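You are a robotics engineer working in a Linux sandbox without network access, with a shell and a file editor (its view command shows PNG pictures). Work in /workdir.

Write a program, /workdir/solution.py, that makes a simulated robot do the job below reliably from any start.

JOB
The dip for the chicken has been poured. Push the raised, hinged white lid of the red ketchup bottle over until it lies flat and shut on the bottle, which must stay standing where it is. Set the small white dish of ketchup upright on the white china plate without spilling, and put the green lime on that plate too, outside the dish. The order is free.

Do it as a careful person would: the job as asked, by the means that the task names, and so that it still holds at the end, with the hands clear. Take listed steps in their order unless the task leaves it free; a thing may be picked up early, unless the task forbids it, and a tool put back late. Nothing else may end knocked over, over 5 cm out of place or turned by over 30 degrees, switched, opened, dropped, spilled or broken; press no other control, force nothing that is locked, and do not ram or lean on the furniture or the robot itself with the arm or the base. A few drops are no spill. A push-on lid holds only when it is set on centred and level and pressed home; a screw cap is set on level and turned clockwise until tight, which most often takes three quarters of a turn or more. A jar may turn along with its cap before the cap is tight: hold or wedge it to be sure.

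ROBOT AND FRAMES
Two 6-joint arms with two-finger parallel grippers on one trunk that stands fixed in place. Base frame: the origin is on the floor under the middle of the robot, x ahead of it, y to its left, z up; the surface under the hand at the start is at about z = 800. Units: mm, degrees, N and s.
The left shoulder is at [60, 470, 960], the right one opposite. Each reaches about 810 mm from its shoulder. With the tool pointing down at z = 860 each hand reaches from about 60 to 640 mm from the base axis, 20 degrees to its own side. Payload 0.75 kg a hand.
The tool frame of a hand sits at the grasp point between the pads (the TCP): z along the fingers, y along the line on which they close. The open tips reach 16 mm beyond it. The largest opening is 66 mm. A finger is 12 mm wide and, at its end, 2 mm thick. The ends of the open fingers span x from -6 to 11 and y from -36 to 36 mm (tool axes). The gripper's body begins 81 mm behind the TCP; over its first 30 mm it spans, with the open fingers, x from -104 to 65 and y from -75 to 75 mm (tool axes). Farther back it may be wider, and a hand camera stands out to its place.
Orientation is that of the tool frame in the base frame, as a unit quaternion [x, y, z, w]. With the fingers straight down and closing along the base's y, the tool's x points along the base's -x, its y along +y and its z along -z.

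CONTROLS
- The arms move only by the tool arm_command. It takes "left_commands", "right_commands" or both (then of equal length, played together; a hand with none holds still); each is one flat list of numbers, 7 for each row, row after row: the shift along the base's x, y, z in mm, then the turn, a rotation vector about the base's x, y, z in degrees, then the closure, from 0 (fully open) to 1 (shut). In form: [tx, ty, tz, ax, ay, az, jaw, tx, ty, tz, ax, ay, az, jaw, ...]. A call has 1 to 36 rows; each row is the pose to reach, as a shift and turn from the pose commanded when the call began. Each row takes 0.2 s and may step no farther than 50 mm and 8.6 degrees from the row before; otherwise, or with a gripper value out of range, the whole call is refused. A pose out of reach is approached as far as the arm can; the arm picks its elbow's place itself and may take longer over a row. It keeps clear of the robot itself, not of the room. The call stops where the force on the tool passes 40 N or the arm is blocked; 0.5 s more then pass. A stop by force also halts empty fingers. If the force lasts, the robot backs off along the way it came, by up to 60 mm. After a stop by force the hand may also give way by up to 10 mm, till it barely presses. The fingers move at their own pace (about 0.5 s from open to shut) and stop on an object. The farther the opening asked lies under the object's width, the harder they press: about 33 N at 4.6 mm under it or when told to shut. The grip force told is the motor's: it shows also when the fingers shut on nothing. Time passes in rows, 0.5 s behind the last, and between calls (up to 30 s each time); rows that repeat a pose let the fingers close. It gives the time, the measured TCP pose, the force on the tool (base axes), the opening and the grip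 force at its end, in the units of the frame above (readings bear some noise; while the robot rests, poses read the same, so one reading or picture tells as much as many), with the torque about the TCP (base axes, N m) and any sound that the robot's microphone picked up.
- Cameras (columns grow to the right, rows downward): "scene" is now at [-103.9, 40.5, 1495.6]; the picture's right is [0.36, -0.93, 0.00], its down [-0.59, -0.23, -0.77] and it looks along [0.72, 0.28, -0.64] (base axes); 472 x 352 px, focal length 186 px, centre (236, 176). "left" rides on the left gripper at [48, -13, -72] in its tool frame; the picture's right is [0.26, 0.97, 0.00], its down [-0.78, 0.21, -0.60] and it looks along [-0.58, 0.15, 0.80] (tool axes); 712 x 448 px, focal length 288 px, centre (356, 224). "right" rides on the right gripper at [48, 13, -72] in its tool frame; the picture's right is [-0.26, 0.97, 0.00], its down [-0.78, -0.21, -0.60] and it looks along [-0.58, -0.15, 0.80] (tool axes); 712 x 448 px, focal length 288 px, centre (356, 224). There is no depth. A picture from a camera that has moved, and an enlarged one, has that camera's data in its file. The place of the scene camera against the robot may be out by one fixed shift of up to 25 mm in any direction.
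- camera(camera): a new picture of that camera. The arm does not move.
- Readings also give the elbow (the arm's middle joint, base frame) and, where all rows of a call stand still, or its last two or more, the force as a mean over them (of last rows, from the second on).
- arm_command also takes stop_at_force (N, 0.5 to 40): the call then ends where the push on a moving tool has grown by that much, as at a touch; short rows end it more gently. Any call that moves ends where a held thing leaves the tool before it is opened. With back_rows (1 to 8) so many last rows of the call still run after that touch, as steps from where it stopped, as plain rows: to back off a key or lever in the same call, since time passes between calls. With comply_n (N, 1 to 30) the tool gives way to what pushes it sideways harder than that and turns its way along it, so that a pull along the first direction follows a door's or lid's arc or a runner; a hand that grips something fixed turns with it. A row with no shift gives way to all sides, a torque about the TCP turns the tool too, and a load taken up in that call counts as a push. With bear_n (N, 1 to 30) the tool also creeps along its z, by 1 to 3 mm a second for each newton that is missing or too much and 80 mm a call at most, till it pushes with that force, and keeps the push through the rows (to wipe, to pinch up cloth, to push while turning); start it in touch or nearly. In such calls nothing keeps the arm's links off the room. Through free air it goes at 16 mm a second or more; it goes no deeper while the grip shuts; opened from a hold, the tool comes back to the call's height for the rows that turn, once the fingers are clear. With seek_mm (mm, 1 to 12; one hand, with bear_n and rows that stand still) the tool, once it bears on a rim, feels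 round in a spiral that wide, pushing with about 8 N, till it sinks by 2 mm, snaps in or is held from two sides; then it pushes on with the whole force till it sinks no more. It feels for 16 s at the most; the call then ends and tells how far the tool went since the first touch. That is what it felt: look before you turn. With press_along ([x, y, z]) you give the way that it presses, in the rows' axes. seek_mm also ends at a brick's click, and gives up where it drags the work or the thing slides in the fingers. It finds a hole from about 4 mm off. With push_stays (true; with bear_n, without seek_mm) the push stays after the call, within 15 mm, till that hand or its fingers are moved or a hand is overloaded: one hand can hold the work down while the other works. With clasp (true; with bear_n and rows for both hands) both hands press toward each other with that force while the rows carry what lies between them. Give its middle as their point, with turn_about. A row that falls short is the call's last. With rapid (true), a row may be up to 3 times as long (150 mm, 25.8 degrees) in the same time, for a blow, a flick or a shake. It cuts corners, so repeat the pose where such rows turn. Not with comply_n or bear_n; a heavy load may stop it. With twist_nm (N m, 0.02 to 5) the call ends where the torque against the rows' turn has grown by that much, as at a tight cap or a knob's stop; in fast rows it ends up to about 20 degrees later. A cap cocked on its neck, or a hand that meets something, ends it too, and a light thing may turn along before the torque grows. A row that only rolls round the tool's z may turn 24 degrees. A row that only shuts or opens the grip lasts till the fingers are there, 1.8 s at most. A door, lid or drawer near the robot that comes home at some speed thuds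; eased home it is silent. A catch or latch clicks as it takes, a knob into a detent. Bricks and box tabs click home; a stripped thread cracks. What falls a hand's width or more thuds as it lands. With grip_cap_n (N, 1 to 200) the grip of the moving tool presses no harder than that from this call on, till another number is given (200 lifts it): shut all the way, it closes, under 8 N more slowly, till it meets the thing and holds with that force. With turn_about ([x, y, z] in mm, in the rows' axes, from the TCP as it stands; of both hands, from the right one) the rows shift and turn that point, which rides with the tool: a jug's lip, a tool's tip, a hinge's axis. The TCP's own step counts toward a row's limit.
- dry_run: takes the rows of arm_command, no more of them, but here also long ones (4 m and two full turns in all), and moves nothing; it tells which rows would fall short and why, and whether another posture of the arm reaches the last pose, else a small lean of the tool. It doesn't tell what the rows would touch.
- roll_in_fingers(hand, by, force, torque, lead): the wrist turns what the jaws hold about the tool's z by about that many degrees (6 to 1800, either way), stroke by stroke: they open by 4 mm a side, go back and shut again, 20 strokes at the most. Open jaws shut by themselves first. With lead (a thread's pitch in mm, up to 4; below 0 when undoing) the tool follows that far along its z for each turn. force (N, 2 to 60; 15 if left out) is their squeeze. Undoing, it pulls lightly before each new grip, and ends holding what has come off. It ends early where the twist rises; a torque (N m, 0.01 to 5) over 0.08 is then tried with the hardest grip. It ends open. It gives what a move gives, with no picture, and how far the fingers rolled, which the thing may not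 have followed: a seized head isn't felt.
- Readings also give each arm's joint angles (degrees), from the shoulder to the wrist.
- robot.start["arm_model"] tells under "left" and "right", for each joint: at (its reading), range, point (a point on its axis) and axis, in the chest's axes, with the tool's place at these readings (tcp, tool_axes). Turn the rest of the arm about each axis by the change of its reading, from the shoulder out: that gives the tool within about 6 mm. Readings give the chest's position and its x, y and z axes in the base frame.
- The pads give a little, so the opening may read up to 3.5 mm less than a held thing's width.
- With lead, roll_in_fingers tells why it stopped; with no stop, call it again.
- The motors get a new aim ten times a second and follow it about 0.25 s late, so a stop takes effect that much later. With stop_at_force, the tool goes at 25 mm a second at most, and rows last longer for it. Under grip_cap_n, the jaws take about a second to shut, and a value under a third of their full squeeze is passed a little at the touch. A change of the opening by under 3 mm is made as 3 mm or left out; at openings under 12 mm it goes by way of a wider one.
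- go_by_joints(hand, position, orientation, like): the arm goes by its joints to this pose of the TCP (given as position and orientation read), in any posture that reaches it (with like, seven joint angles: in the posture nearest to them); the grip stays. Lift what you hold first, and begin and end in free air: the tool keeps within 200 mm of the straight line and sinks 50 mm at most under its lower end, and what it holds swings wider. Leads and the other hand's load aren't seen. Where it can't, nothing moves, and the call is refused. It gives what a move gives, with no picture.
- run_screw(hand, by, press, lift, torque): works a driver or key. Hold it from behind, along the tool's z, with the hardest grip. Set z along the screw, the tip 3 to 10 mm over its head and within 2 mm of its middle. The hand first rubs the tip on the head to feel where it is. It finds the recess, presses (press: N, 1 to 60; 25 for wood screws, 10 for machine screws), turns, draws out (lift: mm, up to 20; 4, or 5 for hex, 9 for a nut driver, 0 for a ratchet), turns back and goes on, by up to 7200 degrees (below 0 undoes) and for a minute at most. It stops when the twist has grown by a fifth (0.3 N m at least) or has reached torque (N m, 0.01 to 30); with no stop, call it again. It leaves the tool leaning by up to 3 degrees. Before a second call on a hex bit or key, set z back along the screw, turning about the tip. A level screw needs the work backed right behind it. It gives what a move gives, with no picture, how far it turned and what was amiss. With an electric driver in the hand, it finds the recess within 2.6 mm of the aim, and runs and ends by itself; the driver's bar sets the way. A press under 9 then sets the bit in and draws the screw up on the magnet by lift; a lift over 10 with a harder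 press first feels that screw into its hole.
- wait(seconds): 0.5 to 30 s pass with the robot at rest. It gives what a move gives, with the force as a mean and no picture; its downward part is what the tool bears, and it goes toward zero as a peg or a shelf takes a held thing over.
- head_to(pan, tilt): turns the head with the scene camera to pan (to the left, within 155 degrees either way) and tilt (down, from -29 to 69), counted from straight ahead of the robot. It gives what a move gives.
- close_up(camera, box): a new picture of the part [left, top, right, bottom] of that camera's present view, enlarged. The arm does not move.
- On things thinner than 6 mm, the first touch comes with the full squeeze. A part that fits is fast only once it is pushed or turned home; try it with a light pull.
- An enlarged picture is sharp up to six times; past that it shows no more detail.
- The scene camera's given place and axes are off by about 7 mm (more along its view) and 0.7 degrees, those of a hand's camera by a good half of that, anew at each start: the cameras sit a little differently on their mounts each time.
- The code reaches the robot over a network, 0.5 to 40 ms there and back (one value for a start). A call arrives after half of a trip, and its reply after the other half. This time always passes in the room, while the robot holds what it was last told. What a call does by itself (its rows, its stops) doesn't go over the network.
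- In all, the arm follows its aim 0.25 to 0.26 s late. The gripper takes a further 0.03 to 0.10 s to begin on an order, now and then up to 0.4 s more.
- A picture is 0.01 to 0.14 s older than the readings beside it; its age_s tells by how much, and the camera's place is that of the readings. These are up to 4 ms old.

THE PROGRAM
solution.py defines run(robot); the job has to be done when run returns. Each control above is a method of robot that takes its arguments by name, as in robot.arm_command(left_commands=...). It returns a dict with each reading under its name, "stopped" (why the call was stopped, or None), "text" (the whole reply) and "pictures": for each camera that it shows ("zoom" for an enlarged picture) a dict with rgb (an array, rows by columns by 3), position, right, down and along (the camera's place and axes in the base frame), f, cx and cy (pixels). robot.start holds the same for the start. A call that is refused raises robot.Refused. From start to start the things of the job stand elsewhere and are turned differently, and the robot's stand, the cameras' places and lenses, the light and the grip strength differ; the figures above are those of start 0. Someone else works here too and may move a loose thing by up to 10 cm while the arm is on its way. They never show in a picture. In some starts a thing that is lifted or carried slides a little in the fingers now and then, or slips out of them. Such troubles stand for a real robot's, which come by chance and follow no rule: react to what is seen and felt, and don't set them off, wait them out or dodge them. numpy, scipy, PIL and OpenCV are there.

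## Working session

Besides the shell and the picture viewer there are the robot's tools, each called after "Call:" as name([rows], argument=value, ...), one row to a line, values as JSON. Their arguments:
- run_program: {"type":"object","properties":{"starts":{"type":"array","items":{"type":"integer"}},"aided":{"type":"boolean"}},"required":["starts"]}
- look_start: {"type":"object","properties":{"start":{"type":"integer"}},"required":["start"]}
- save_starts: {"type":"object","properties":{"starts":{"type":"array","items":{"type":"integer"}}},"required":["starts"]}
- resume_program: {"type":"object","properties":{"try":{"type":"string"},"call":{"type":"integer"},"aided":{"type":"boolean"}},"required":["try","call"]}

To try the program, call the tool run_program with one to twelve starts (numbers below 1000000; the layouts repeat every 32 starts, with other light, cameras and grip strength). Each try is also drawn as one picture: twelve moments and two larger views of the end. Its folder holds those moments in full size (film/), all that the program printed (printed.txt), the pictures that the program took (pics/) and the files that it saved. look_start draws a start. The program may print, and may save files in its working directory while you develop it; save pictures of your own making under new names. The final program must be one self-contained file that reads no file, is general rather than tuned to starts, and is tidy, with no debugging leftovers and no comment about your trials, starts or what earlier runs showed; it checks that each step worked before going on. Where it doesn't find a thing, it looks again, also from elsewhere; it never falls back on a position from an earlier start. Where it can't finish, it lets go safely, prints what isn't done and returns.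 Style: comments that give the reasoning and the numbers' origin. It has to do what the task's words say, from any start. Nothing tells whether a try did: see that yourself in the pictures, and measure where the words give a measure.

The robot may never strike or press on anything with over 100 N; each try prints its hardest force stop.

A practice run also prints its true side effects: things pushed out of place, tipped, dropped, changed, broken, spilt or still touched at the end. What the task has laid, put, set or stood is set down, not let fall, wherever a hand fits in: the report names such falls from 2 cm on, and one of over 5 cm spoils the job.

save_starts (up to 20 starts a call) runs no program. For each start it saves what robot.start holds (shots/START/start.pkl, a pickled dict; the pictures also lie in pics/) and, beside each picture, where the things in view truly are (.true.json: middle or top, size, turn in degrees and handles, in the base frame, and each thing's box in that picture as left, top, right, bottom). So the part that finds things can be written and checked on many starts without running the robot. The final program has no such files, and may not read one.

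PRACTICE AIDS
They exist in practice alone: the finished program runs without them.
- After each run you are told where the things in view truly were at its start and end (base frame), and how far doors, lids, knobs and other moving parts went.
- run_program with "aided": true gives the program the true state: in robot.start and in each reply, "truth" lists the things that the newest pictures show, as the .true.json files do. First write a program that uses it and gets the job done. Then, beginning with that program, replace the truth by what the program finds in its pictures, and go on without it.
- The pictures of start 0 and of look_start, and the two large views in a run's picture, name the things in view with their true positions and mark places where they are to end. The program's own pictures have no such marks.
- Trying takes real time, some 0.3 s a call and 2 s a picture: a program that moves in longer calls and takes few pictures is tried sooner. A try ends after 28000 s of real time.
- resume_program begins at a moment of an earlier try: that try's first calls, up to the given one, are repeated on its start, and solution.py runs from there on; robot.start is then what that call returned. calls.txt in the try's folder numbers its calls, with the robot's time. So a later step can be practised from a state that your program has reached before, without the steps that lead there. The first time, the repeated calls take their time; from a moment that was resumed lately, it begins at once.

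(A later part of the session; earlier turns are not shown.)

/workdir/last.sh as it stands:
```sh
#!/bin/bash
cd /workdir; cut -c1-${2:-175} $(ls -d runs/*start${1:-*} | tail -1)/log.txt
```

```bash
cd /workdir; ./last.sh | uniq | head -170
```

```text
survey plate [440. 185. 800.] 0.99
survey dish [434. 392. 800.] 0.88
survey lime [278. 224. 800.] 0.98
survey bottle [410.   5. 800.] 0.96
wall 677.0 clutter 6039
choose the plate 3 0.08
  t=7.4 to [403.9 226.1 965. ] err [-0.3  1.1 -1.7] [ 0.1 -0.1 -0. ] F [ 2.3 -1.6  6. ] w 66.1 q [ 35  14  90   0  76 -32] [-1  1  1  0 -1 -1]
      TRUE  plate [430, 187, 812] y-90 t0 | bottle [400, 7, 898] y-90 t0 | ip lid [431, 7, 1014] ang 110.0 | lime [272, 227, 823] y-135 t0 | p dish [427, 396, 815] y150 t0
see plate #0 [428.4 173.4 801.1  -2.7   1.4] 60 60 
level [ 2.7 -1.4  0. ]
choose the plate 3 0.1
  t=8.6 to [390.2 239.4 942.5] err [-0.2 -0.5  0.4] [ 0.1  0.2 -0.2] F [ 13.6 -11.3   0.7] w 43.9 q [ 34  12  98   3  71 -35] [-1 -1  1  1 -1 -1]
      TRUE  plate [430, 187, 812] y-90 t0 | bottle [400, 7, 898] y-90 t0 | ip lid [431, 7, 1014] ang 110.0 | lime [272, 227, 823] y-135 t0 | p dish [427, 396, 815] y150 t0
mount [ 0.5  1.1 -2.3] [-0.1  0.   0.1  0.1 -0.1  0.   0.   0.  -0.   0. ]
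      TRUE  plate [430, 187, 812] y-90 t0 | bottle [400, 7, 898] y-90 t0 | ip lid [431, 7, 1014] ang 110.0 | lime [272, 227, 823] y-135 t0 | p dish [427, 396, 815] y150 t0
see plate #3 [434.6 183.5 803.   -0.1   0. ] 50 50 
level [ 2.7 -1.4 -0. ]
choose look at the cap 0 6.68
  t=12.1 to [ 364.9   69.  1091.3] err [0.3 1.8 2.4] [-0.4 -0.2  0.2] F [ 2.8 -2.8 -3.3] w 66.1 q [ 50  10  75   8  68 -12] [ 1 -1 -1  1 -1  1]
      TRUE  plate [430, 187, 812] y-90 t0 | bottle [400, 7, 898] y-90 t0 | ip lid [431, 7, 1014] ang 110.0 | lime [272, 227, 823] y-135 t0 | p dish [427, 396, 815] y150 t0
see cap #4 [402.5   1.1 800.4   2.5 109.9] 131 144 
choose look at the cap 3 11.39
  t=14.1 to [ 377.8   37.3 1085.8] err [-0.4 -0.  -1.4] [-0.   0.1 -0. ] F [  9.1 -10.7   3.8] w 66.1 q [ 50  10  81  12  51 -15] [ 1  0  1  1 -1 -1]
      TRUE  plate [430, 187, 812] y-90 t0 | bottle [400, 7, 898] y-90 t0 | ip lid [431, 7, 1014] ang 110.0 | lime [272, 227, 823] y-135 t0 | p dish [427, 396, 815] y150 t0
see cap #5 [402.5   3.5 801.9   2.9 110.7] 132 144 
lid tilt 44
  t=15.9 to [ 463.6   12.4 1081.8] err [ 1.1 -0.1  1.6] [-0.3 -0.2  0.1] F [-12.5  13.2  -5.5] w 0.0 q [48 22 66  4 46 -1] [-1  1 -1 -1 -1  1]
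  t=17.8 to [ 463.6   12.4 1028.5] err [2.  1.7 2.2] [-0.1 -0.2  0. ] F [ 2.3 -2.7  7.4] w 0.0 q [48 23 75  4 37 -2] [ 0  1  1  1 -1 -1]
  t=23.0 to [ 388.2    9.1 1030.8] err [-1.  -0.1 -1.9] [ 0.6 -0.1 -0.2] F [ 11.9 -14.6   2.2] w 0.0 q [54 14 89  5 32 -3] [ 1 -1  1  1 -1 -1]
      TRUE  plate [430, 187, 812] y-90 t0 | bottle [400, 7, 898] y-90 t0 | ip lid [400, 7, 1002] ang 4.8 | lime [272, 227, 823] y-135 t0 | p dish [427, 396, 815] y150 t0
   !! ['heard: click'] None
  t=24.5 to [ 388.2    9.1 1019.8] err [ 2.2 -0.3  5.9] [-0.9 -0.2  0.3] F [ 2.9 -3.6 11.3] w 0.0 q [53 14 90  5 30 -3] [-1  1  1  1 -1  0]
      TRUE  plate [430, 187, 812] y-90 t0 | bottle [400, 7, 898] y-90 t0 | ip lid [400, 7, 1000] ang -0.0 | lime [272, 227, 823] y-135 t0 | p dish [427, 396, 815] y150 t0
  t=27.1 to [ 388.2    9.1 1059.8] err [ 0.1 -0.1  1.7] [-0.4  0.1  0.3] F [ 1.2  0.1 -8.4] w 0.0 q [54 13 84  4 37 -2] [ 1 -1 -1 -1  1  1]
choose look at the cap 0 6.58
  t=29.6 to [ 374.2   46.3 1070.8] err [ 0.6  0.2 -1.1] [0.1 0.2 0.6] F [-12.1  13.1  -8.1] w 66.1 q [ 51  16  72   8  66 -12] [-1  1 -1  1  1 -1]
      TRUE  plate [430, 187, 812] y-90 t0 | bottle [400, 7, 898] y-90 t0 | ip lid [400, 7, 1000] ang -0.0 | lime [272, 227, 823] y-135 t0 | p dish [427, 396, 815] y150 t0
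see cap #6 [405.1  -1.2 795.4   2.6   0. ] 63 74 
choose the dish 32 0.12
  t=34.7 to [416.5 370.7 910. ] err [-0.3 -0.1 -1. ] [-0.1  0.1  0.1] F [13.6 -7.  -2.1] w 66.1 q [ 23   8 112 -17  60   2] [-1 -1  1 -1 -1  1]
      TRUE  plate [430, 187, 812] y-90 t0 | bottle [400, 7, 898] y-90 t0 | ip lid [400, 7, 1000] ang -0.0 | lime [272, 227, 823] y-135 t0 | p dish [427, 396, 815] y150 t0
see dish #7 [425.8 392.1 797.9  -0.8  -0.6] 144 144 
level [ 3.5 -0.8 -0. ]
  t=36.3 to [398.6 348.7 861.3] err [-0.4  0.3  0.2] [ 0.1  0.2 -0.1] F [ 3.  -0.3  6.2] w 24.5 q [ 28  11 118 -19  51  10] [ 1  1  1 -1 -1  1]
      TRUE  plate [430, 187, 812] y-90 t0 | bottle [400, 7, 898] y-90 t0 | ip lid [400, 7, 1000] ang -0.0 | lime [272, 227, 823] y-135 t0 | p dish [427, 396, 815] y150 t0
see dish #8 [421.1 396.4 798.7   0.4  -0.3] 98 113 
level [ 3.1 -0.5 -0. ]
  t=37.9 to [398.5 357.5 838.6] err [-0.1  0.4 -0. ] [-0.   0.3  0. ] F [ 2.5 -2.4  6.1] w 24.5 q [ 27  14 120 -21  47  11] [-1  1  1 -1 -1  1]
      TRUE  plate [430, 187, 812] y-90 t0 | bottle [400, 7, 898] y-90 t0 | ip lid [400, 7, 1000] ang -0.0 | lime [272, 227, 823] y-135 t0 | p dish [427, 396, 815] y150 t0
see dish #9 [421.4 396.8 798.5   0.1  -0.2] 95 112 
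level [ 3.  -0.2 -0. ]
  t=38.8 to [399.9 359.7 833. ] err [ 0.  -0.2 -0.2] [ 0.1 -0.2 -0.2] F [ 1.7 -2.4  5.9] w 24.5 q [ 27  14 120 -22  45  12] [-1  1  1 -1 -1  1]
      TRUE  plate [430, 187, 812] y-90 t0 | bottle [400, 7, 898] y-90 t0 | ip lid [400, 7, 1000] ang -0.0 | lime [272, 227, 823] y-135 t0 | p dish [427, 396, 815] y150 t0
see dish #10 [421.2 397.  798.2   0.   -0.1] 95 112 
grip 0.0 -> 2.3 32.4
      TRUE  plate [430, 187, 812] y-90 t0 | bottle [400, 7, 898] y-90 t0 | ip lid [400, 7, 1000] ang -0.0 | lime [272, 227, 823] y-135 t0 | p dish [428, 394, 817] y146 t4
see dish #11 [421.7 395.7 800.1   4.9   0. ] 67 79 
  t=41.8 to [399.9 359.8 846.1] err [-0.3  1.  -2.3] [0. 0. 0.] F [ -0.3   0.2 -11.8] w 2.3 q [ 26  13 120 -22  47  12] [ 0 -1 -1  1  1 -1]
      TRUE  plate [430, 187, 812] y-90 t0 | bottle [400, 7, 898] y-90 t0 | ip lid [400, 7, 1000] ang -0.0 | lime [272, 227, 823] y-135 t0 | p dish [428, 395, 828] y146 t3
see dish #12 [421.4 396.5 811.3   4.5   0.3] 65 78 
dish in hand: tips at height 19.6 radius 35.6 up [ 0.3 -4.4 57.1]
choose carry the dish 6 1.56
  t=43.4 to [399.4 363.4 874. ] err [-0.4  0.1  0.1] [-0.3  0.1  0. ] F [  0.6  -1.3 -10.3] w 2.2 q [ 24   7 120 -15  48   4] [-1 -1 -1  1  1 -1]
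  t=47.8 to [419.7 182.3 874. ] err [ 1.8 -2.   0.7] [-0.3 -0.3 -0.2] F [-10.9  10.2  -0.1] w 2.2 q [ 41  19 102  -8  44 -43] [ 1  1 -1  1 -1 -1]
      TRUE  plate [430, 187, 812] y-90 t0 | bottle [400, 7, 898] y-90 t0 | ip lid [400, 7, 1000] ang -0.0 | lime [272, 227, 823] y-135 t0 | p dish [464, 175, 854] y87 t1
see dish #13 [461.4 177.6 839.4  -0.2   0.7] 62 78 
dish in hand: tips at height 19.4 radius 36.1 up [ 0.7  0.2 57.3]
see plate #13 [426.3 183.8 801.6  -0.    0. ] 14 14 
see plate #13 [428.1 180.4 801.9   0.    0. ] 5 14 searched
survey plate [431. 185. 800.] 0.73
survey dish [500. 161. 800.] 0.36
survey lime [269. 221. 800.] 0.98
survey bottle [404.  -1. 800.] 0.97
wall 677.0 clutter 5513
SETBACK serve the plate is not where it was
      TRUE  plate [430, 187, 812] y-90 t0 | bottle [400, 7, 898] y-90 t0 | ip lid [400, 7, 1000] ang -0.0 | lime [272, 227, 823] y-135 t0 | p dish [465, 175, 854] y87 t1
see dish #14 [461.6 177.1 839.5  -0.3   0.7] 61 78 
dish in hand: tips at height 19.3 radius 36.3 up [ 0.7  0.3 57.3]
choose carry the dish 10 0.74
  t=50.2 to [421.1 180.1 874.2] err [-0.8  1.2 -2.3] [0.2 0.2 0.1] F [ 13.6 -10.8  -4.5] w 2.2 q [ 41  19 103  -8  43 -42] [ 1 -1  1 -1 -1  1]
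  t=52.1 to [415.2 184.6 870.7] err [-1.2 -0.2 -0.3] [-0.   0.2  0.2] F [ 12.6 -10.7  -5. ] w 2.2 q [ 41  18 105  -9  42 -42] [ 1 -1  1  0 -1  1]
      TRUE  plate [430, 187, 812] y-90 t0 | bottle [400, 7, 898] y-90 t0 | ip lid [400, 7, 1000] ang -0.0 | lime [272, 227, 823] y-135 t0 | p dish [457, 179, 850] y87 t1
see dish #15 [453.9 182.  835.4  -0.    0.3] 57 78 
dish in hand: tips at height 19.4 radius 35.8 up [ 0.3  0.  57.3]
see plate #15 [426.7 184.9 801.4  -0.    0. ] 15 15 
see plate #15 [428.2 181.8 802.    0.    0. ] 6 17 searched
survey plate [428. 185. 800.] 0.71
survey dish [488. 164. 800.] 0.34
survey lime [269. 221. 800.] 0.98
survey bottle [404.  -1. 800.] 0.97
wall 677.0 clutter 5629
SETBACK serve the plate is not where it was
      TRUE  plate [430, 187, 812] y-90 t0 | bottle [400, 7, 898] y-90 t0 | ip lid [400, 7, 1000] ang -0.0 | lime [272, 227, 823] y-135 t0 | p dish [457, 179, 850] y87 t1
see dish #16 [453.7 182.1 835.4  -0.    0.3] 55 78 
dish in hand: tips at height 19.4 radius 35.6 up [ 0.3  0.  57.3]
choose carry the dish 10 0.34
  t=54.5 to [413.8 184.4 870.8] err [-1.  -0.3  0.1] [-0.3  0.3  0.5] F [13.3 -9.6 -4.1] w 2.2 q [ 42  18 105  -9  42 -41] [ 1 -1  1  0 -1  1]
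  t=56.4 to [412.9 184.3 870.8] err [-1.4 -0.4 -0.7] [-0.3  0.3  0.5] F [ 13.3 -10.5  -4.4] w 2.2 q [ 42  18 105  -9  42 -41] [1 0 1 0 0 0]
      TRUE  plate [430, 187, 812] y-90 t0 | bottle [400, 7, 898] y-90 t0 | ip lid [400, 7, 1000] ang -0.0 | lime [272, 227, 823] y-135 t0 | p dish [455, 179, 849] y87 t1
see dish #17 [451.7 181.8 834.8  -0.4   0.3] 53 78 
dish in hand: tips at height 19.7 radius 36.1 up [ 0.3  0.4 57.3]
see plate #17 [426.8 184.9 801.1  -0.    0. ] 14 15 
see plate #17 [426.8 184.9 801.1  -0.    0. ] 14 15 searched
survey plate [428. 185. 800.] 0.71
survey dish [485. 164. 800.] 0.29
survey lime [269. 221. 800.] 0.98
survey bottle [404.  -1. 800.] 0.97
wall 677.0 clutter 5660
SETBACK serve the plate is not where it was
      TRUE  plate [430, 187, 812] y-90 t0 | bottle [400, 7, 898] y-90 t0 | ip lid [400, 7, 1000] ang -0.0 | lime [272, 227, 823] y-135 t0 | p dish [455, 179, 849] y87 t1
see dish #18 [451.5 181.8 835.   -0.4   0.4] 54 78 
dish in hand: tips at height 19.5 radius 35.8 up [ 0.4  0.4 57.3]
choose carry the dish 10 0.4
  t=58.8 to [411.3 183.6 870.9] err [ 0.7  0.8 -0.4] [-0.1 -0.1  0.2] F [10.3 -7.7 -5.3] w 2.2 q [ 42  18 105 -10  42 -40] [ 1  0  0 -1  0  1]
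  t=60.8 to [412.6 183.7 870.9] err [0.7 0.6 0.6] [0.1 0.  0.2] F [-11.6   8.9  -1.2] w 2.2 q [ 42  18 105 -10  42 -40] [-1  1 -1  0  1  0]
      TRUE  plate [430, 187, 812] y-90 t0 | bottle [400, 7, 898] y-90 t0 | ip lid [400, 7, 1000] ang -0.0 | lime [272, 227, 823] y-135 t0 | p dish [457, 180, 851] y87 t1
see dish #19 [454.  182.8 836.6   0.2  -0.1] 60 79 
dish in hand: tips at height 19.6 radius 36.3 up [-0.1 -0.2 57.3]
see plate #19 [426.7 184.8 801.   -0.    0. ] 14 15 
see plate #19 [428.1 181.8 801.6   0.    0. ] 6 17 searched
survey plate [428. 185. 800.] 0.72
survey dish [491. 164. 800.] 0.27
survey lime [269. 221. 800.] 0.98
survey bottle [404.  -1. 800.] 0.97
wall 677.0 clutter 5619
SETBACK serve the plate is not where it was
choose the lime 0 0.19
  t=63.3 to [413.3 184.3 905. ] err [-0.5  0.3 -0.1] [-0.2  0.2 -0. ] F [ -1.   -0.5 -10.3] w 2.2 q [ 42  15 102  -9  48 -42] [ 0 -1 -1  1  1 -1]
  t=68.8 to [269. 221. 919.] err [ 0.7 -0.4  2.3] [-0.3 -0.6 -0.1] F [ 9.2 -9.7 -2.1] w 66.1 q [ 49  -2 120   2  59  47] [ 1 -1  1  1  1  1]
      TRUE  plate [430, 187, 812] y-90 t0 | bottle [400, 7, 898] y-90 t0 | ip lid [400, 7, 1000] ang -0.0 | lime [272, 227, 823] y-135 t0 | p dish [455, 180, 821] y88 t0
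see lime #20 [267.3 223.8 800.7  47.9] 72 72 
choose the lime 15 0.61
  t=76.7 to [267.3 223.8 919.7] err [-0.2  0.8  0.9] [-0.2  0.1  0.3] F [ 8.5 -9.5  0.5] w 66.1 q [ 48  -2 120   3  60 -85] [-1 -1  1  0  0 -1]
  t=78.0 to [267.3 223.8 877.7] err [ 0.8 -1.   0.4] [-0.1 -0.5 -0.2] F [ 2.9 -0.7  6.4] w 66.1 q [ 49   3 124   2  51 -85] [ 1  1  1  0 -1 -1]
      TRUE  plate [430, 187, 812] y-90 t0 | bottle [400, 7, 898] y-90 t0 | ip lid [400, 7, 1000] ang -0.0 | lime [272, 227, 823] y-135 t0 | p dish [455, 180, 821] y88 t0
see lime #21 [266.  224.2 804.5  46.2] 67 72 
  t=80.3 to [266.  224.2 833.5] err [-0.4  0.4 -0.1] [-0.1  0.2 -0.2] F [ 1.  -2.7  5.8] w 66.1 q [ 49   9 127   3  42 -86] [-1  1  1  1 -1 -1]
      TRUE  plate [430, 187, 812] y-90 t0 | bottle [400, 7, 898] y-90 t0 | ip lid [400, 7, 1000] ang -0.0 | lime [272, 227, 823] y-135 t0 | p dish [455, 180, 821] y88 t0
see lime #22 [268.  225.6 803.2  47.4] 60 70 
grip 0.0 -> 44.3 14.5
      TRUE  plate [430, 187, 812] y-90 t0 | bottle [400, 7, 898] y-90 t0 | ip lid [400, 7, 1000] ang -0.0 | lime [271, 228, 823] y-135 t2 | p dish [455, 180, 821] y88 t0
  t=84.2 to [265.6 224.9 847. ] err [-0.8  1.5 -1.6] [0.4 0.2 0. ] F [ -0.2   0.4 -10.7] w 44.3 q [ 49   7 126   3  45 -86] [ 0 -1 -1  0  1  0]
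      TRUE  plate [430, 187, 812] y-90 t0 | bottle [400, 7, 898] y-90 t0 | ip lid [400, 7, 1000] ang -0.0 | lime [270, 230, 836] y-135 t1 | p dish [455, 180, 821] y88 t0
see lime #23 [264.9 227.8 815.6  42.8] 42 54 
lime in hand [ 1.1 -0.8  6.8]
```

```bash
cd /workdir; cat dev/mk.sh; cat dev/p1.py
```

```text
#!/bin/bash
cd /workdir/dev; cat p1.py p2.py p3.py > ../solution.py; python -c "import ast;ast.parse(open('/workdir/solution.py').read())"
"""Shut the ketchup bottle's lid, then set the dip dish and the lime on the plate.

The left arm does all of it.  The head camera tells roughly where things are.
The arm's readings are some millimetres and degrees off, so every approach is
measured again with the hand camera, against the fingertips that it also sees.
Units are mm, degrees and N; a thing's place is the middle of its underside.
"""
import cv2
import numpy as np
from scipy import ndimage
from scipy.optimize import least_squares
from scipy.spatial.transform import Rotation
import pickle, time  # dev
LOG = open("log.txt", "w"); PICS = []; DATA = []  # dev
np.set_printoptions(precision=1, suppress=True, linewidth=200)  # dev
def log(*a): print(*a, file=LOG, flush=True)  # dev
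def truth(r):  # dev
    out = [f"{t['name'][-6:]} {[round(v) for v in t['centre']]} " + (f"ang {t['now']}" if "now" in t else f"y{t['yaw']:.0f} t{t['tilt']}") for t in r.get("truth", []) if t["name"].startswith(("tomato", "dip", "serving", "lime"))]  # dev
    if out: log("      TRUE", " | ".join(sorted(out)))  # dev

UP = np.array([0.0, 0.0, 1.0])
COUNTER = 800.0


class Setback(Exception):
    """A step did not work; it may after a fresh look."""


# ---------------------------------------------------------------- geometry

def turn(axis, degrees):
    return Rotation.from_rotvec(np.asarray(axis, float) * degrees, degrees=True).as_matrix()


def rotvec(matrix):
    return Rotation.from_matrix(matrix).as_rotvec(degrees=True)


def heading(degrees):
    return np.array([np.cos(np.radians(degrees)), np.sin(np.radians(degrees)), 0.0])


def bearing(vector):
    return np.degrees(np.arctan2(vector[1], vector[0]))


def flat(vector):
    """Length on the counter's plane."""
    return np.linalg.norm(np.asarray(vector)[..., :2], axis=-1)


def lean(towards, tilt=0.0):
    """Fingers down, swung by tilt to the heading given, closing across it.

    The hand camera is then on the side that the fingers point away from.
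    """
    return turn(UP, towards) @ turn([0, 1, 0], 180.0 - tilt)


def circle(radius, height, count=120):
    a = np.linspace(0, 2 * np.pi, count, endpoint=False)
    return np.column_stack([radius * np.cos(a), radius * np.sin(a), np.full(count, height)])


def turned(profile, count=120):
    """Points on a round body with this (radius, height) profile."""
    return np.concatenate([circle(r, h, count) for r, h in profile])


# --------------------------------------------------------------- the things
# All sizes are measured from the hand camera's pictures.

PLATE = turned([(95, 24), (95, 22.5)], 180)
PLATE_FLOOR = 6.0                 # height of the flat middle, 54 mm in radius
DISH = turned([(42.5, 29.3), (41.7, 30), (40.3, 22), (36.5, 14), (30, 6)])
DISH_MOUTH = circle(39.7, 29.7)
KETCHUP = circle(35.0, 17.0)
WALL_SLOPE = 18.0                 # the dish's wall flares by this near the rim
PINCH = (37.7, 19.5)              # radius and height of the fingertips on it
LIME_HEIGHT = 46.0
LIME = turned([(np.cos(a), np.sin(a)) for a in np.radians(np.arange(-84, 85, 7))], 60)
LIME = LIME * [28.2, 24.0, 23.5]  # about its middle, the long axis along x
CAP = turned([(20.5, 180.5), (20.5, 195)])
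LID_TOP = 207.0
LID = turned([(20.5, 196.7), (20.5, LID_TOP)])
HINGE = np.array([20.0, 0.0, 197.0])


def finger(side, width):
    """Corners of a wedge round one finger, in the tool's axes."""
    return np.array([[x, side * (width / 2 + y), z]
                     for z, half, thick in ((16, 5, 1.5), (-45, 17, 30))
                     for x in (-half, half) for y in (0, thick)])


def hand_points(width):
    """Points all over the fingers, the gripper's body and the wrist."""
    wedges = [finger(side, width) for side in (-1, 1)]
    fingers = [w[:4] + s * (w[4:] - w[:4]) for w in wedges for s in np.linspace(0, 1.5, 7)]
    body = [[x, y, z] for x in np.linspace(-104, 75, 8) for y in np.linspace(-75, 75, 7)
            for z in (-81, -120)]
    return np.concatenate(fingers + [body, turned([(60, -160), (60, -200)], 12)])


# ------------------------------------------------------------------ the arm

UPPER, FORE, WRIST, BEND = 305.9, 300.0, 199.8, 11.25   # from robot.start["arm_model"]
# The joints' ranges less a margin; the wrist stays bent, as it is singular when straight.
LOWEST = np.array([-165, -95, 22, -120, 11, -168])
HIGHEST = np.array([165, 66, 172, 120, 120, 168])
STILL = np.array([0.08, 0.08, 0.12, 0.4, 0.25, 0.4])    # joint errors worth about 1 mm
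STIFFNESS = np.array([150, 140, 215, 10, 37, 10.0])     # N m per radian, measured


def slack(q):
    """How far each joint sags, and how far friction holds it back, in degrees.

    Both grow with the weight that the joint bears; the factors are fitted to
    the difference between commanded and read joint angles.
    """
    upper, fore, tool = np.sin(np.radians([q[1] + BEND, q[1] + q[2], q[1] + q[2] + q[4]]))
    sag = [0, 1.1 * upper + 0.72 * fore + 0.31 * tool, 0.33 * fore + 0.08 * tool, 0, 0.2 * tool, 0]
    drag = [0.19, max(0.42 * upper + 0.88 * fore, 0.4), 0.48, 0.15, 0.2, 0.25]
    return np.array(sag), np.array(drag)


class Arm:
    """One arm, driven so that it comes to rest where it is sent.

    Commands are planned by joints, where sag and friction can be added in
    advance, and what is left over is learnt from each move.
    """

    def __init__(self, robot, name):
        self.robot, self.name = robot, name
        self.side = 1 if name == "left" else -1
        self.shoulder = np.array([60.0, 470.0 * self.side, 960.0])
        self.level = np.eye(3)      # turns the tool's orientation as read into the true one
        self.sag, self.drag = np.zeros(6), np.zeros(6)
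        self.opening = 66.0
        self.heard = ""
        self.read(robot.start)
        self.anchor()

    def read(self, reply):
        self.p = np.array(reply[self.name + "_position"], float)
        self.read_axes = Rotation.from_quat(reply[self.name + "_orientation"]).as_matrix()
        self.q = np.array(reply[self.name + "_joint angles"], float)[[0, 1, 3, 4, 5, 6]]
        self.width = reply[self.name + "_width"]
        self.reply = reply  # dev

    @property
    def axes(self):
        return self.level @ self.read_axes

    def towards(self, point):
        return bearing(point - self.shoulder)

    def pose_of(self, q):
        swing = turn(UP, -self.side * q[0])
        fore = swing @ turn([0, 1, 0], q[1] + q[2])
        hand = Rotation.from_euler("ZYZ", q[3:] * [-self.side, 1, -self.side], degrees=True)
        axes = fore @ hand.as_matrix()
        upper = swing @ turn([0, 1, 0], q[1] + BEND)
        return self.shoulder + UPPER * upper[:, 2] + FORE * fore[:, 2] + WRIST * axes[:, 2], axes

    def joints_for(self, p, axes):
        """Joint angles for a pose, or None where it is out of range."""
        axes = self.level.T @ axes
        wrist = p - WRIST * axes[:, 2] - self.shoulder
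        cosine = (wrist @ wrist - UPPER ** 2 - FORE ** 2) / (2 * UPPER * FORE)
        if abs(cosine) > 1:
            return None
        elbow = np.arccos(cosine)
        rise = np.arctan2(flat(wrist), wrist[2]) - np.arctan2(FORE * np.sin(elbow), UPPER + FORE * cosine)
        fore = turn(UP, bearing(wrist)) @ turn([0, 1, 0], np.degrees(rise + elbow))
        hand = Rotation.from_matrix(fore.T @ axes).as_euler("ZYZ", degrees=True)
        q = np.r_[-self.side * bearing(wrist), np.degrees(rise) - BEND, np.degrees(elbow) + BEND,
                  hand * [-self.side, 1, -self.side]]
        return q if (q > LOWEST).all() and (q < HIGHEST).all() else None

    def anchor(self, rise=3.0):
        """Make the commanded pose known: rows count from it, and no reading tells it."""
        p, axes = self.pose_of(self.q - slack(self.q)[0] - self.sag)
        p = p + rise * UP
        self.read(self.robot.go_by_joints(
            hand=self.name, position=p.tolist(),
            orientation=Rotation.from_matrix(axes).as_quat().tolist()))
        self.aim = self.q.copy()
        for _ in range(4):
            here, turned_to = self.pose_of(self.aim)
            miss = np.r_[p - here, rotvec(axes @ turned_to.T)]
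            self.aim += np.linalg.lstsq(self.jacobian(self.aim), miss, rcond=None)[0]

    def jacobian(self, q):
        """The tool's shift (mm) and turn (degrees) for a degree of each joint."""
        p, axes = self.pose_of(q)
        moved = [self.pose_of(q + 0.01 * step) for step in np.eye(6)]
        return np.array([np.r_[m - p, rotvec(a @ axes.T)] for m, a in moved]).T / 0.01

    def send(self, aims, **options):
        """Command these joint angles in turn, in rows within the step limits."""
        rows, last = [], self.aim
        for aim in aims:
            (p, axes), (to, to_axes) = self.pose_of(last), self.pose_of(aim)
            count = 1 + int(max(np.linalg.norm(to - p) / 42, np.linalg.norm(rotvec(to_axes @ axes.T)) / 7.5))
            rows += list(np.linspace(last, aim, count + 1)[1:])
            last = aim
        for first in range(0, len(rows), 36):
            part = rows[first:first + 36]
            p, axes = self.pose_of(self.aim)
            commands = [[*(to - p), *rotvec(to_axes @ axes.T), 1 - self.opening / 66]
                        for to, to_axes in map(self.pose_of, part)]
            reply = self.robot.arm_command(
                **{self.name + "_commands": np.ravel(commands).tolist()}, **options)
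            self.read(reply)
            self.aim = part[-1]
            self.heard += " ".join(line for line in reply["text"].split("\n") if "heard" in line)
            extra = [l for l in reply["text"].split("\n") if not l.startswith(("left_", "right_", "chest", "head", "clock", "left joints", "right joints"))]  # dev
            if extra: log("   !!", extra, reply["stopped"])  # dev
            if reply["stopped"] or "out of reach" in reply["text"]:
                self.anchor(12.0)
                raise Setback("the arm was stopped: %s" % (reply["stopped"] or "out of reach"))

    def grip(self, opening, rows=3, **options):
        self.opening = opening
        self.send([self.aim] * rows, **options)
        log("grip", opening, "->", self.width, self.reply[self.name + "_grasp_force"]); truth(self.reply)  # dev

    def between(self, poses, step, start=None):
        """Poses along straight legs through those given, a step or 5 degrees apart."""
        p, axes = start or (self.p, self.axes)
        way = []
        for to, to_axes in poses:
            twist = rotvec(to_axes @ axes.T)
            count = 1 + int(max(np.linalg.norm(to - p) / step, np.linalg.norm(twist) / 5))
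            way += [(p + s * (to - p), turn(twist, s) @ axes) for s in np.linspace(0, 1, count + 1)[1:]]
            p, axes = to, to_axes
        return way

    def move(self, *poses, step=22.0, free=True):
        """Go through the poses, a step in each row; free says that nothing is touched."""
        goals = [self.joints_for(*pose) for pose in self.between(poses, step)]
        if any(goal is None for goal in goals):
            raise Setback("a pose is out of reach")
        q, aim, way, aims = self.q, self.aim, np.zeros(6), []
        q0 = self.q  # dev
        for goal in goals:
            # A joint is turned round only where that is worth a millimetre.
            moving = (abs(goal - q) > STILL) | (np.sign(goal - q) == way)
            way = np.where(moving, np.sign(goal - q), way)
            q = np.where(moving, goal, q)
            sag, drag = slack(goal)
            aim = np.where(moving, goal - sag - self.sag + way * drag * (1 + self.drag), aim)
            aims.append(aim)
        self.send(aims + [aim])
        if free:
            miss = (self.q - q) * abs(way)
            self.sag += 0.45 * miss
            self.drag = np.clip(self.drag - 0.2 * way * miss / drag, -0.4, 0.5)
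        DATA.append((self.q, self.q - self.aim, way, self.q - q0, free))  # dev
        log(f"  t={self.reply['clock']} to", poses[-1][0], "err", self.p - poses[-1][0], rotvec(self.axes @ poses[-1][1].T), "F", np.array(self.reply[self.name + "_ft_force"]), "w", self.width, "q", self.q.round().astype(int), way.astype(int))  # dev

    def press(self, rest, force):
        """Aim off the resting command by just what the joints yield under a downward force."""
        lever = np.degrees(self.jacobian(self.q)[2]) / 1000     # metres for a radian
        aim = rest - np.degrees(force * lever / STIFFNESS)
        self.send([(self.aim + aim) / 2, aim, aim])
        log("press", force, self.p, np.array(self.reply[self.name + "_ft_force"]), self.heard); truth(self.reply)  # dev
```

```bash
cd /workdir; cat dev/p2.py
```

```text
# ------------------------------------------------------------------- seeing

class View:
    """A picture, the pinhole camera that took it, and the colours in it."""

    def __init__(self, picture):
        self.origin = np.array(picture["position"], float)
        axes = np.column_stack([picture["right"], picture["down"], picture["along"]])
        self.axes = Rotation.from_matrix(axes).as_matrix()
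        self.f = float(picture["f"])
        self.centre = np.array([picture["cx"], picture["cy"]], float) - 0.5
        rgb = cv2.GaussianBlur(picture["rgb"].astype(np.float32), (0, 0), 0.7)
        r, g, b = np.moveaxis(rgb, 2, 0)
        low, self.bright = rgb.min(2), rgb.max(2)
        self.free = np.ones(r.shape, np.float32)    # 0 where the hand is in the way
        # Ratios, so that the light's strength matters little.  The onion is bluer
        # than ketchup, and the pale green of walls and steel is far bluer than the lime.
        self.colour = {
            "white": np.clip((low - 50) / 90, 0, 1) * (low > 0.55 * self.bright),
            "red": (r > 50) & (g < 0.45 * r) & (b < g + 0.12 * r),
            "green": (g > 45) & (b < 0.55 * g) & (r < 1.02 * g) & (r > 0.3 * g),
            "any": (low > 110) | ((self.bright > 70) & (low < 0.5 * self.bright)),
        }
        # Each of these falls off at the edge of a thing of that colour.
        self.shade = {"white": low, "pale": 60 * np.log(low + 20), "red": r - g, "green": g - b}

    def pixel(self, points):
        d = (np.asarray(points) - self.origin) @ self.axes
        return self.centre + self.f * d[..., :2] / np.maximum(d[..., 2:], 1.0)

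    def sample(self, image, pixels):
        uv = np.clip(pixels, -9, 9999).astype(np.float32)
        return cv2.remap(image.astype(np.float32), uv[..., 0], uv[..., 1], cv2.INTER_LINEAR)

    def hide(self, points):
        hull = cv2.convexHull(self.pixel(points).astype(np.int32))
        cv2.fillConvexPoly(self.free, hull, 0)
        cv2.polylines(self.free, [hull], True, 0, 9)

    def box(self, points):
        """The box round these points, for a close-up."""
        pixels = np.clip(self.pixel(points), 0, self.free.shape[::-1])
        return np.r_[pixels.min(0), pixels.max(0)].astype(int).tolist()


# What each thing looks like from above, as rings round its axis: the colour,
# the ring's height and radii, and the colour's share there that scores 0 and 1.
# The plate's dark outer ring rules out the larger cooker lid, and the want of
# red round the dish rules out the bottle's label.
LOOKS = {
    "plate": [("white", 20, 62, 85, 0, 1), ("white", 24, 105, 120, 0.9, 0)],
    "dish": [("red", 18, 0, 24, 0.2, 1), ("white", 28, 35, 43, 0.05, 0.4), ("red", 18, 48, 75, 0.15, 0)],
    "lime": [("green", 23, 0, 18, 0, 1), ("green", 23, 38, 50, 0.7, 0)],
    "bottle": [("red", 115, 0, 21, 0, 1), ("red", 143, 0, 9, 0, 1), ("white", 180, 0, 14, 0, 1)],
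    "cap": [("red", 150, 0, 9, 0, 1), ("white", 190, 0, 18, 0, 1)],
}
CELL = 3.0


def grid(middle, span):
    steps = np.arange(-span, span + 0.1, CELL)
    x, y = np.meshgrid(middle[0] + steps, middle[1] + steps, indexing="ij")
    return np.dstack([x, y, np.full(x.shape, middle[2])])


def spot(view, thing, near, span):
    """The place within span of near that looks most like the thing, and its score (0 to 1)."""
    places = grid(near, span + 120)
    score = 1.0 * (flat(places - near) <= span)
    for colour, height, inner, outer, bad, good in LOOKS[thing]:
        pixels = view.pixel(places + height * UP)
        free = view.sample(view.free, pixels)
        radius = flat(grid([0, 0, 0], outer // CELL * CELL))
        ring = ((radius >= inner) & (radius <= outer)).astype(np.float32)
        ring /= ring.sum()
        hits = cv2.filter2D(free * view.sample(view.colour[colour], pixels), -1, ring)
        share = hits / np.maximum(cv2.filter2D(free, -1, ring), 0.35)
        score *= np.clip((share - bad) / (good - bad), 0, 1)
    score = cv2.GaussianBlur(score, (0, 0), 1.5)
    best = np.unravel_index(score.argmax(), score.shape)
    return places[best], score[best]


AROUND = circle(1, 0, 72)[:, :2]


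def support(view, points):
    """How far the points reach in each direction of the picture."""
    return view.pixel(points) @ AROUND.T


def within(view, points, body):
    return (support(view, points) < support(view, body).max(0)).all(1)


def edges(view, shade, pixels, reach):
    """For outline pixels, how far outward the sharpest fall in shade lies, and its size."""
    t = np.arange(-reach - 1, reach + 1.01, 0.5)
    line = pixels[:, None] + AROUND[:, None] * t[:, None]
    side = (AROUND[:, ::-1] * [1, -1])[:, None]
    value = sum(view.sample(view.shade[shade], line + k * side) for k in (-1, 0, 1)) / 3
    free = view.sample(view.free, line) > 0.99
    fall = (value[:, :-4] - value[:, 4:]) * (free[:, :-4] & free[:, 4:])
    k = np.clip(fall.argmax(1), 1, fall.shape[1] - 2)
    a, b, c = (fall[np.arange(len(k)), k + j] for j in (-1, 0, 1))
    return t[k + 2] + np.clip(0.25 * (a - c) / np.minimum(a - 2 * b + c, -1e-6), -0.5, 0.5), b


def fit(view, model, start, spread, tolerance=1.0):
    """Fit a model's outlines to the picture's edges, from coarse to fine.

    model(x) lists convex parts as (shade, points, test of which points show).
    x is held near start by spread.  Gives x, the number of outline points that
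    lie within tolerance (pixels) of an edge, and the number that were in view.
    """
    x = np.array(start, float)
    for reach in (18, 12, 7, 4, 2.5):
        picks, normals, wanted, in_view = [], [], [], 0
        for shade, points, shows in model(x):
            index = support(view, points).argmax(0)
            pixels = view.pixel(points[index])
            usable = (view.sample(view.free, pixels[None])[0] > 0.99) & shows(points[index])
            offset, strength = edges(view, shade, pixels, reach)
            good = usable & (strength > 12)     # well over the cameras' grain
            picks.append(index[good])
            normals.append(AROUND[good])
            wanted.append(((pixels * AROUND).sum(1) + offset)[good])
            in_view += usable.sum()
        normals, wanted = np.concatenate(normals), np.concatenate(wanted)

        def misses(x):
            points = np.concatenate([part[1][index] for part, index in zip(model(x), picks)])
            return (view.pixel(points) * normals).sum(1) - wanted

        def cost(x):    # Cauchy's loss, so that foreign edges pull little
            miss, scale = misses(x), tolerance * reach / 5
            return np.r_[np.sign(miss) * scale * np.sqrt(np.log1p((miss / scale) ** 2)),
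                         (x - start) / spread]

        x = least_squares(cost, x, max_nfev=12, xtol=1e-4, ftol=1e-4).x
    return x, (abs(misses(x)) < tolerance).sum(), in_view


def all_show(points):
    return np.ones(len(points), bool)


def tipped(x):
    return turn([x[3], x[4], 0], 1)


def plate_model(view):
    """x: place, tilt about x and y."""
    return lambda x: [("white", x[:3] + PLATE @ tipped(x).T, all_show)]


def dish_model(view):
    """x: place, tilt about x and y.  The near wall hides some of the ketchup's edge."""
    def model(x):
        body, ketchup, mouth = (x[:3] + part @ tipped(x).T for part in (DISH, KETCHUP, DISH_MOUTH))
        return [("white", body, all_show),
                ("red", ketchup, lambda points: within(view, points, mouth)),
                ("red", mouth, lambda points: within(view, points, ketchup))]
    return model


def lime_model(view):
    """x: place, heading of the long axis."""
    return lambda x: [("green", x[:3] + LIME_HEIGHT / 2 * UP + LIME @ turn(UP, x[3]).T, all_show)]


def cap_model(view):
    """x: the bottle's place, the heading of its hinge side, how far the lid is open."""
    def model(x):
        lid = HINGE + (LID - HINGE) @ turn([0, 1, 0], x[4]).T
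        cap, lid = (x[:3] + part @ turn(UP, x[3]).T for part in (CAP, lid))
        return [("pale", cap, lambda points: ~within(view, points, lid)),
                ("pale", lid, lambda points: ~within(view, points, cap))]
    return model


def mount_shift(view, p, axes, width):
    """Where the hand camera really sits, as a shift in the tool's axes, or None.

    view shows both fingertips dark against the plate.  Each is compared with
    its two inner corners, in the directions in which those stand out farthest.
    """
    dark = view.bright < 0.45 * np.percentile(view.bright, 70)      # shadows are lighter
    labels, count = ndimage.label(dark)
    if count < 2:
        return None
    largest = 1 + np.argsort(np.bincount(labels.ravel())[1:])[-2:]
    blobs = sorted((np.argwhere(labels == k)[:, ::-1] for k in largest), key=lambda b: b[:, 0].mean())
    fans = [np.array([heading(a)[:2] for a in fan])
            for fan in ((-60, -40, -20, 0, 10), (-100, -120, -140, -155, -168))]
    # Blur rounds a corner off by about 0.7 pixels.
    seen = np.ravel([(blob @ fan.T).max(0) + 0.7 for blob, fan in zip(blobs, fans)])

    def misses(shift):
        corners = [p + (finger(side, width)[[0, 2]] - shift) @ axes.T for side in (-1, 1)]
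        return np.ravel([(view.pixel(c) @ fan.T).max(0) for c, fan in zip(corners, fans)]) - seen

    result = least_squares(misses, np.zeros(3))
    log("mount", result.x, result.fun * 100 / view.f)  # dev
    # The tips are about 100 mm from the camera; a good fit is within half a millimetre there.
    good = abs(result.fun).max() * 100 / view.f < 0.6 and np.linalg.norm(result.x) < 16
    return result.x if good else None
```

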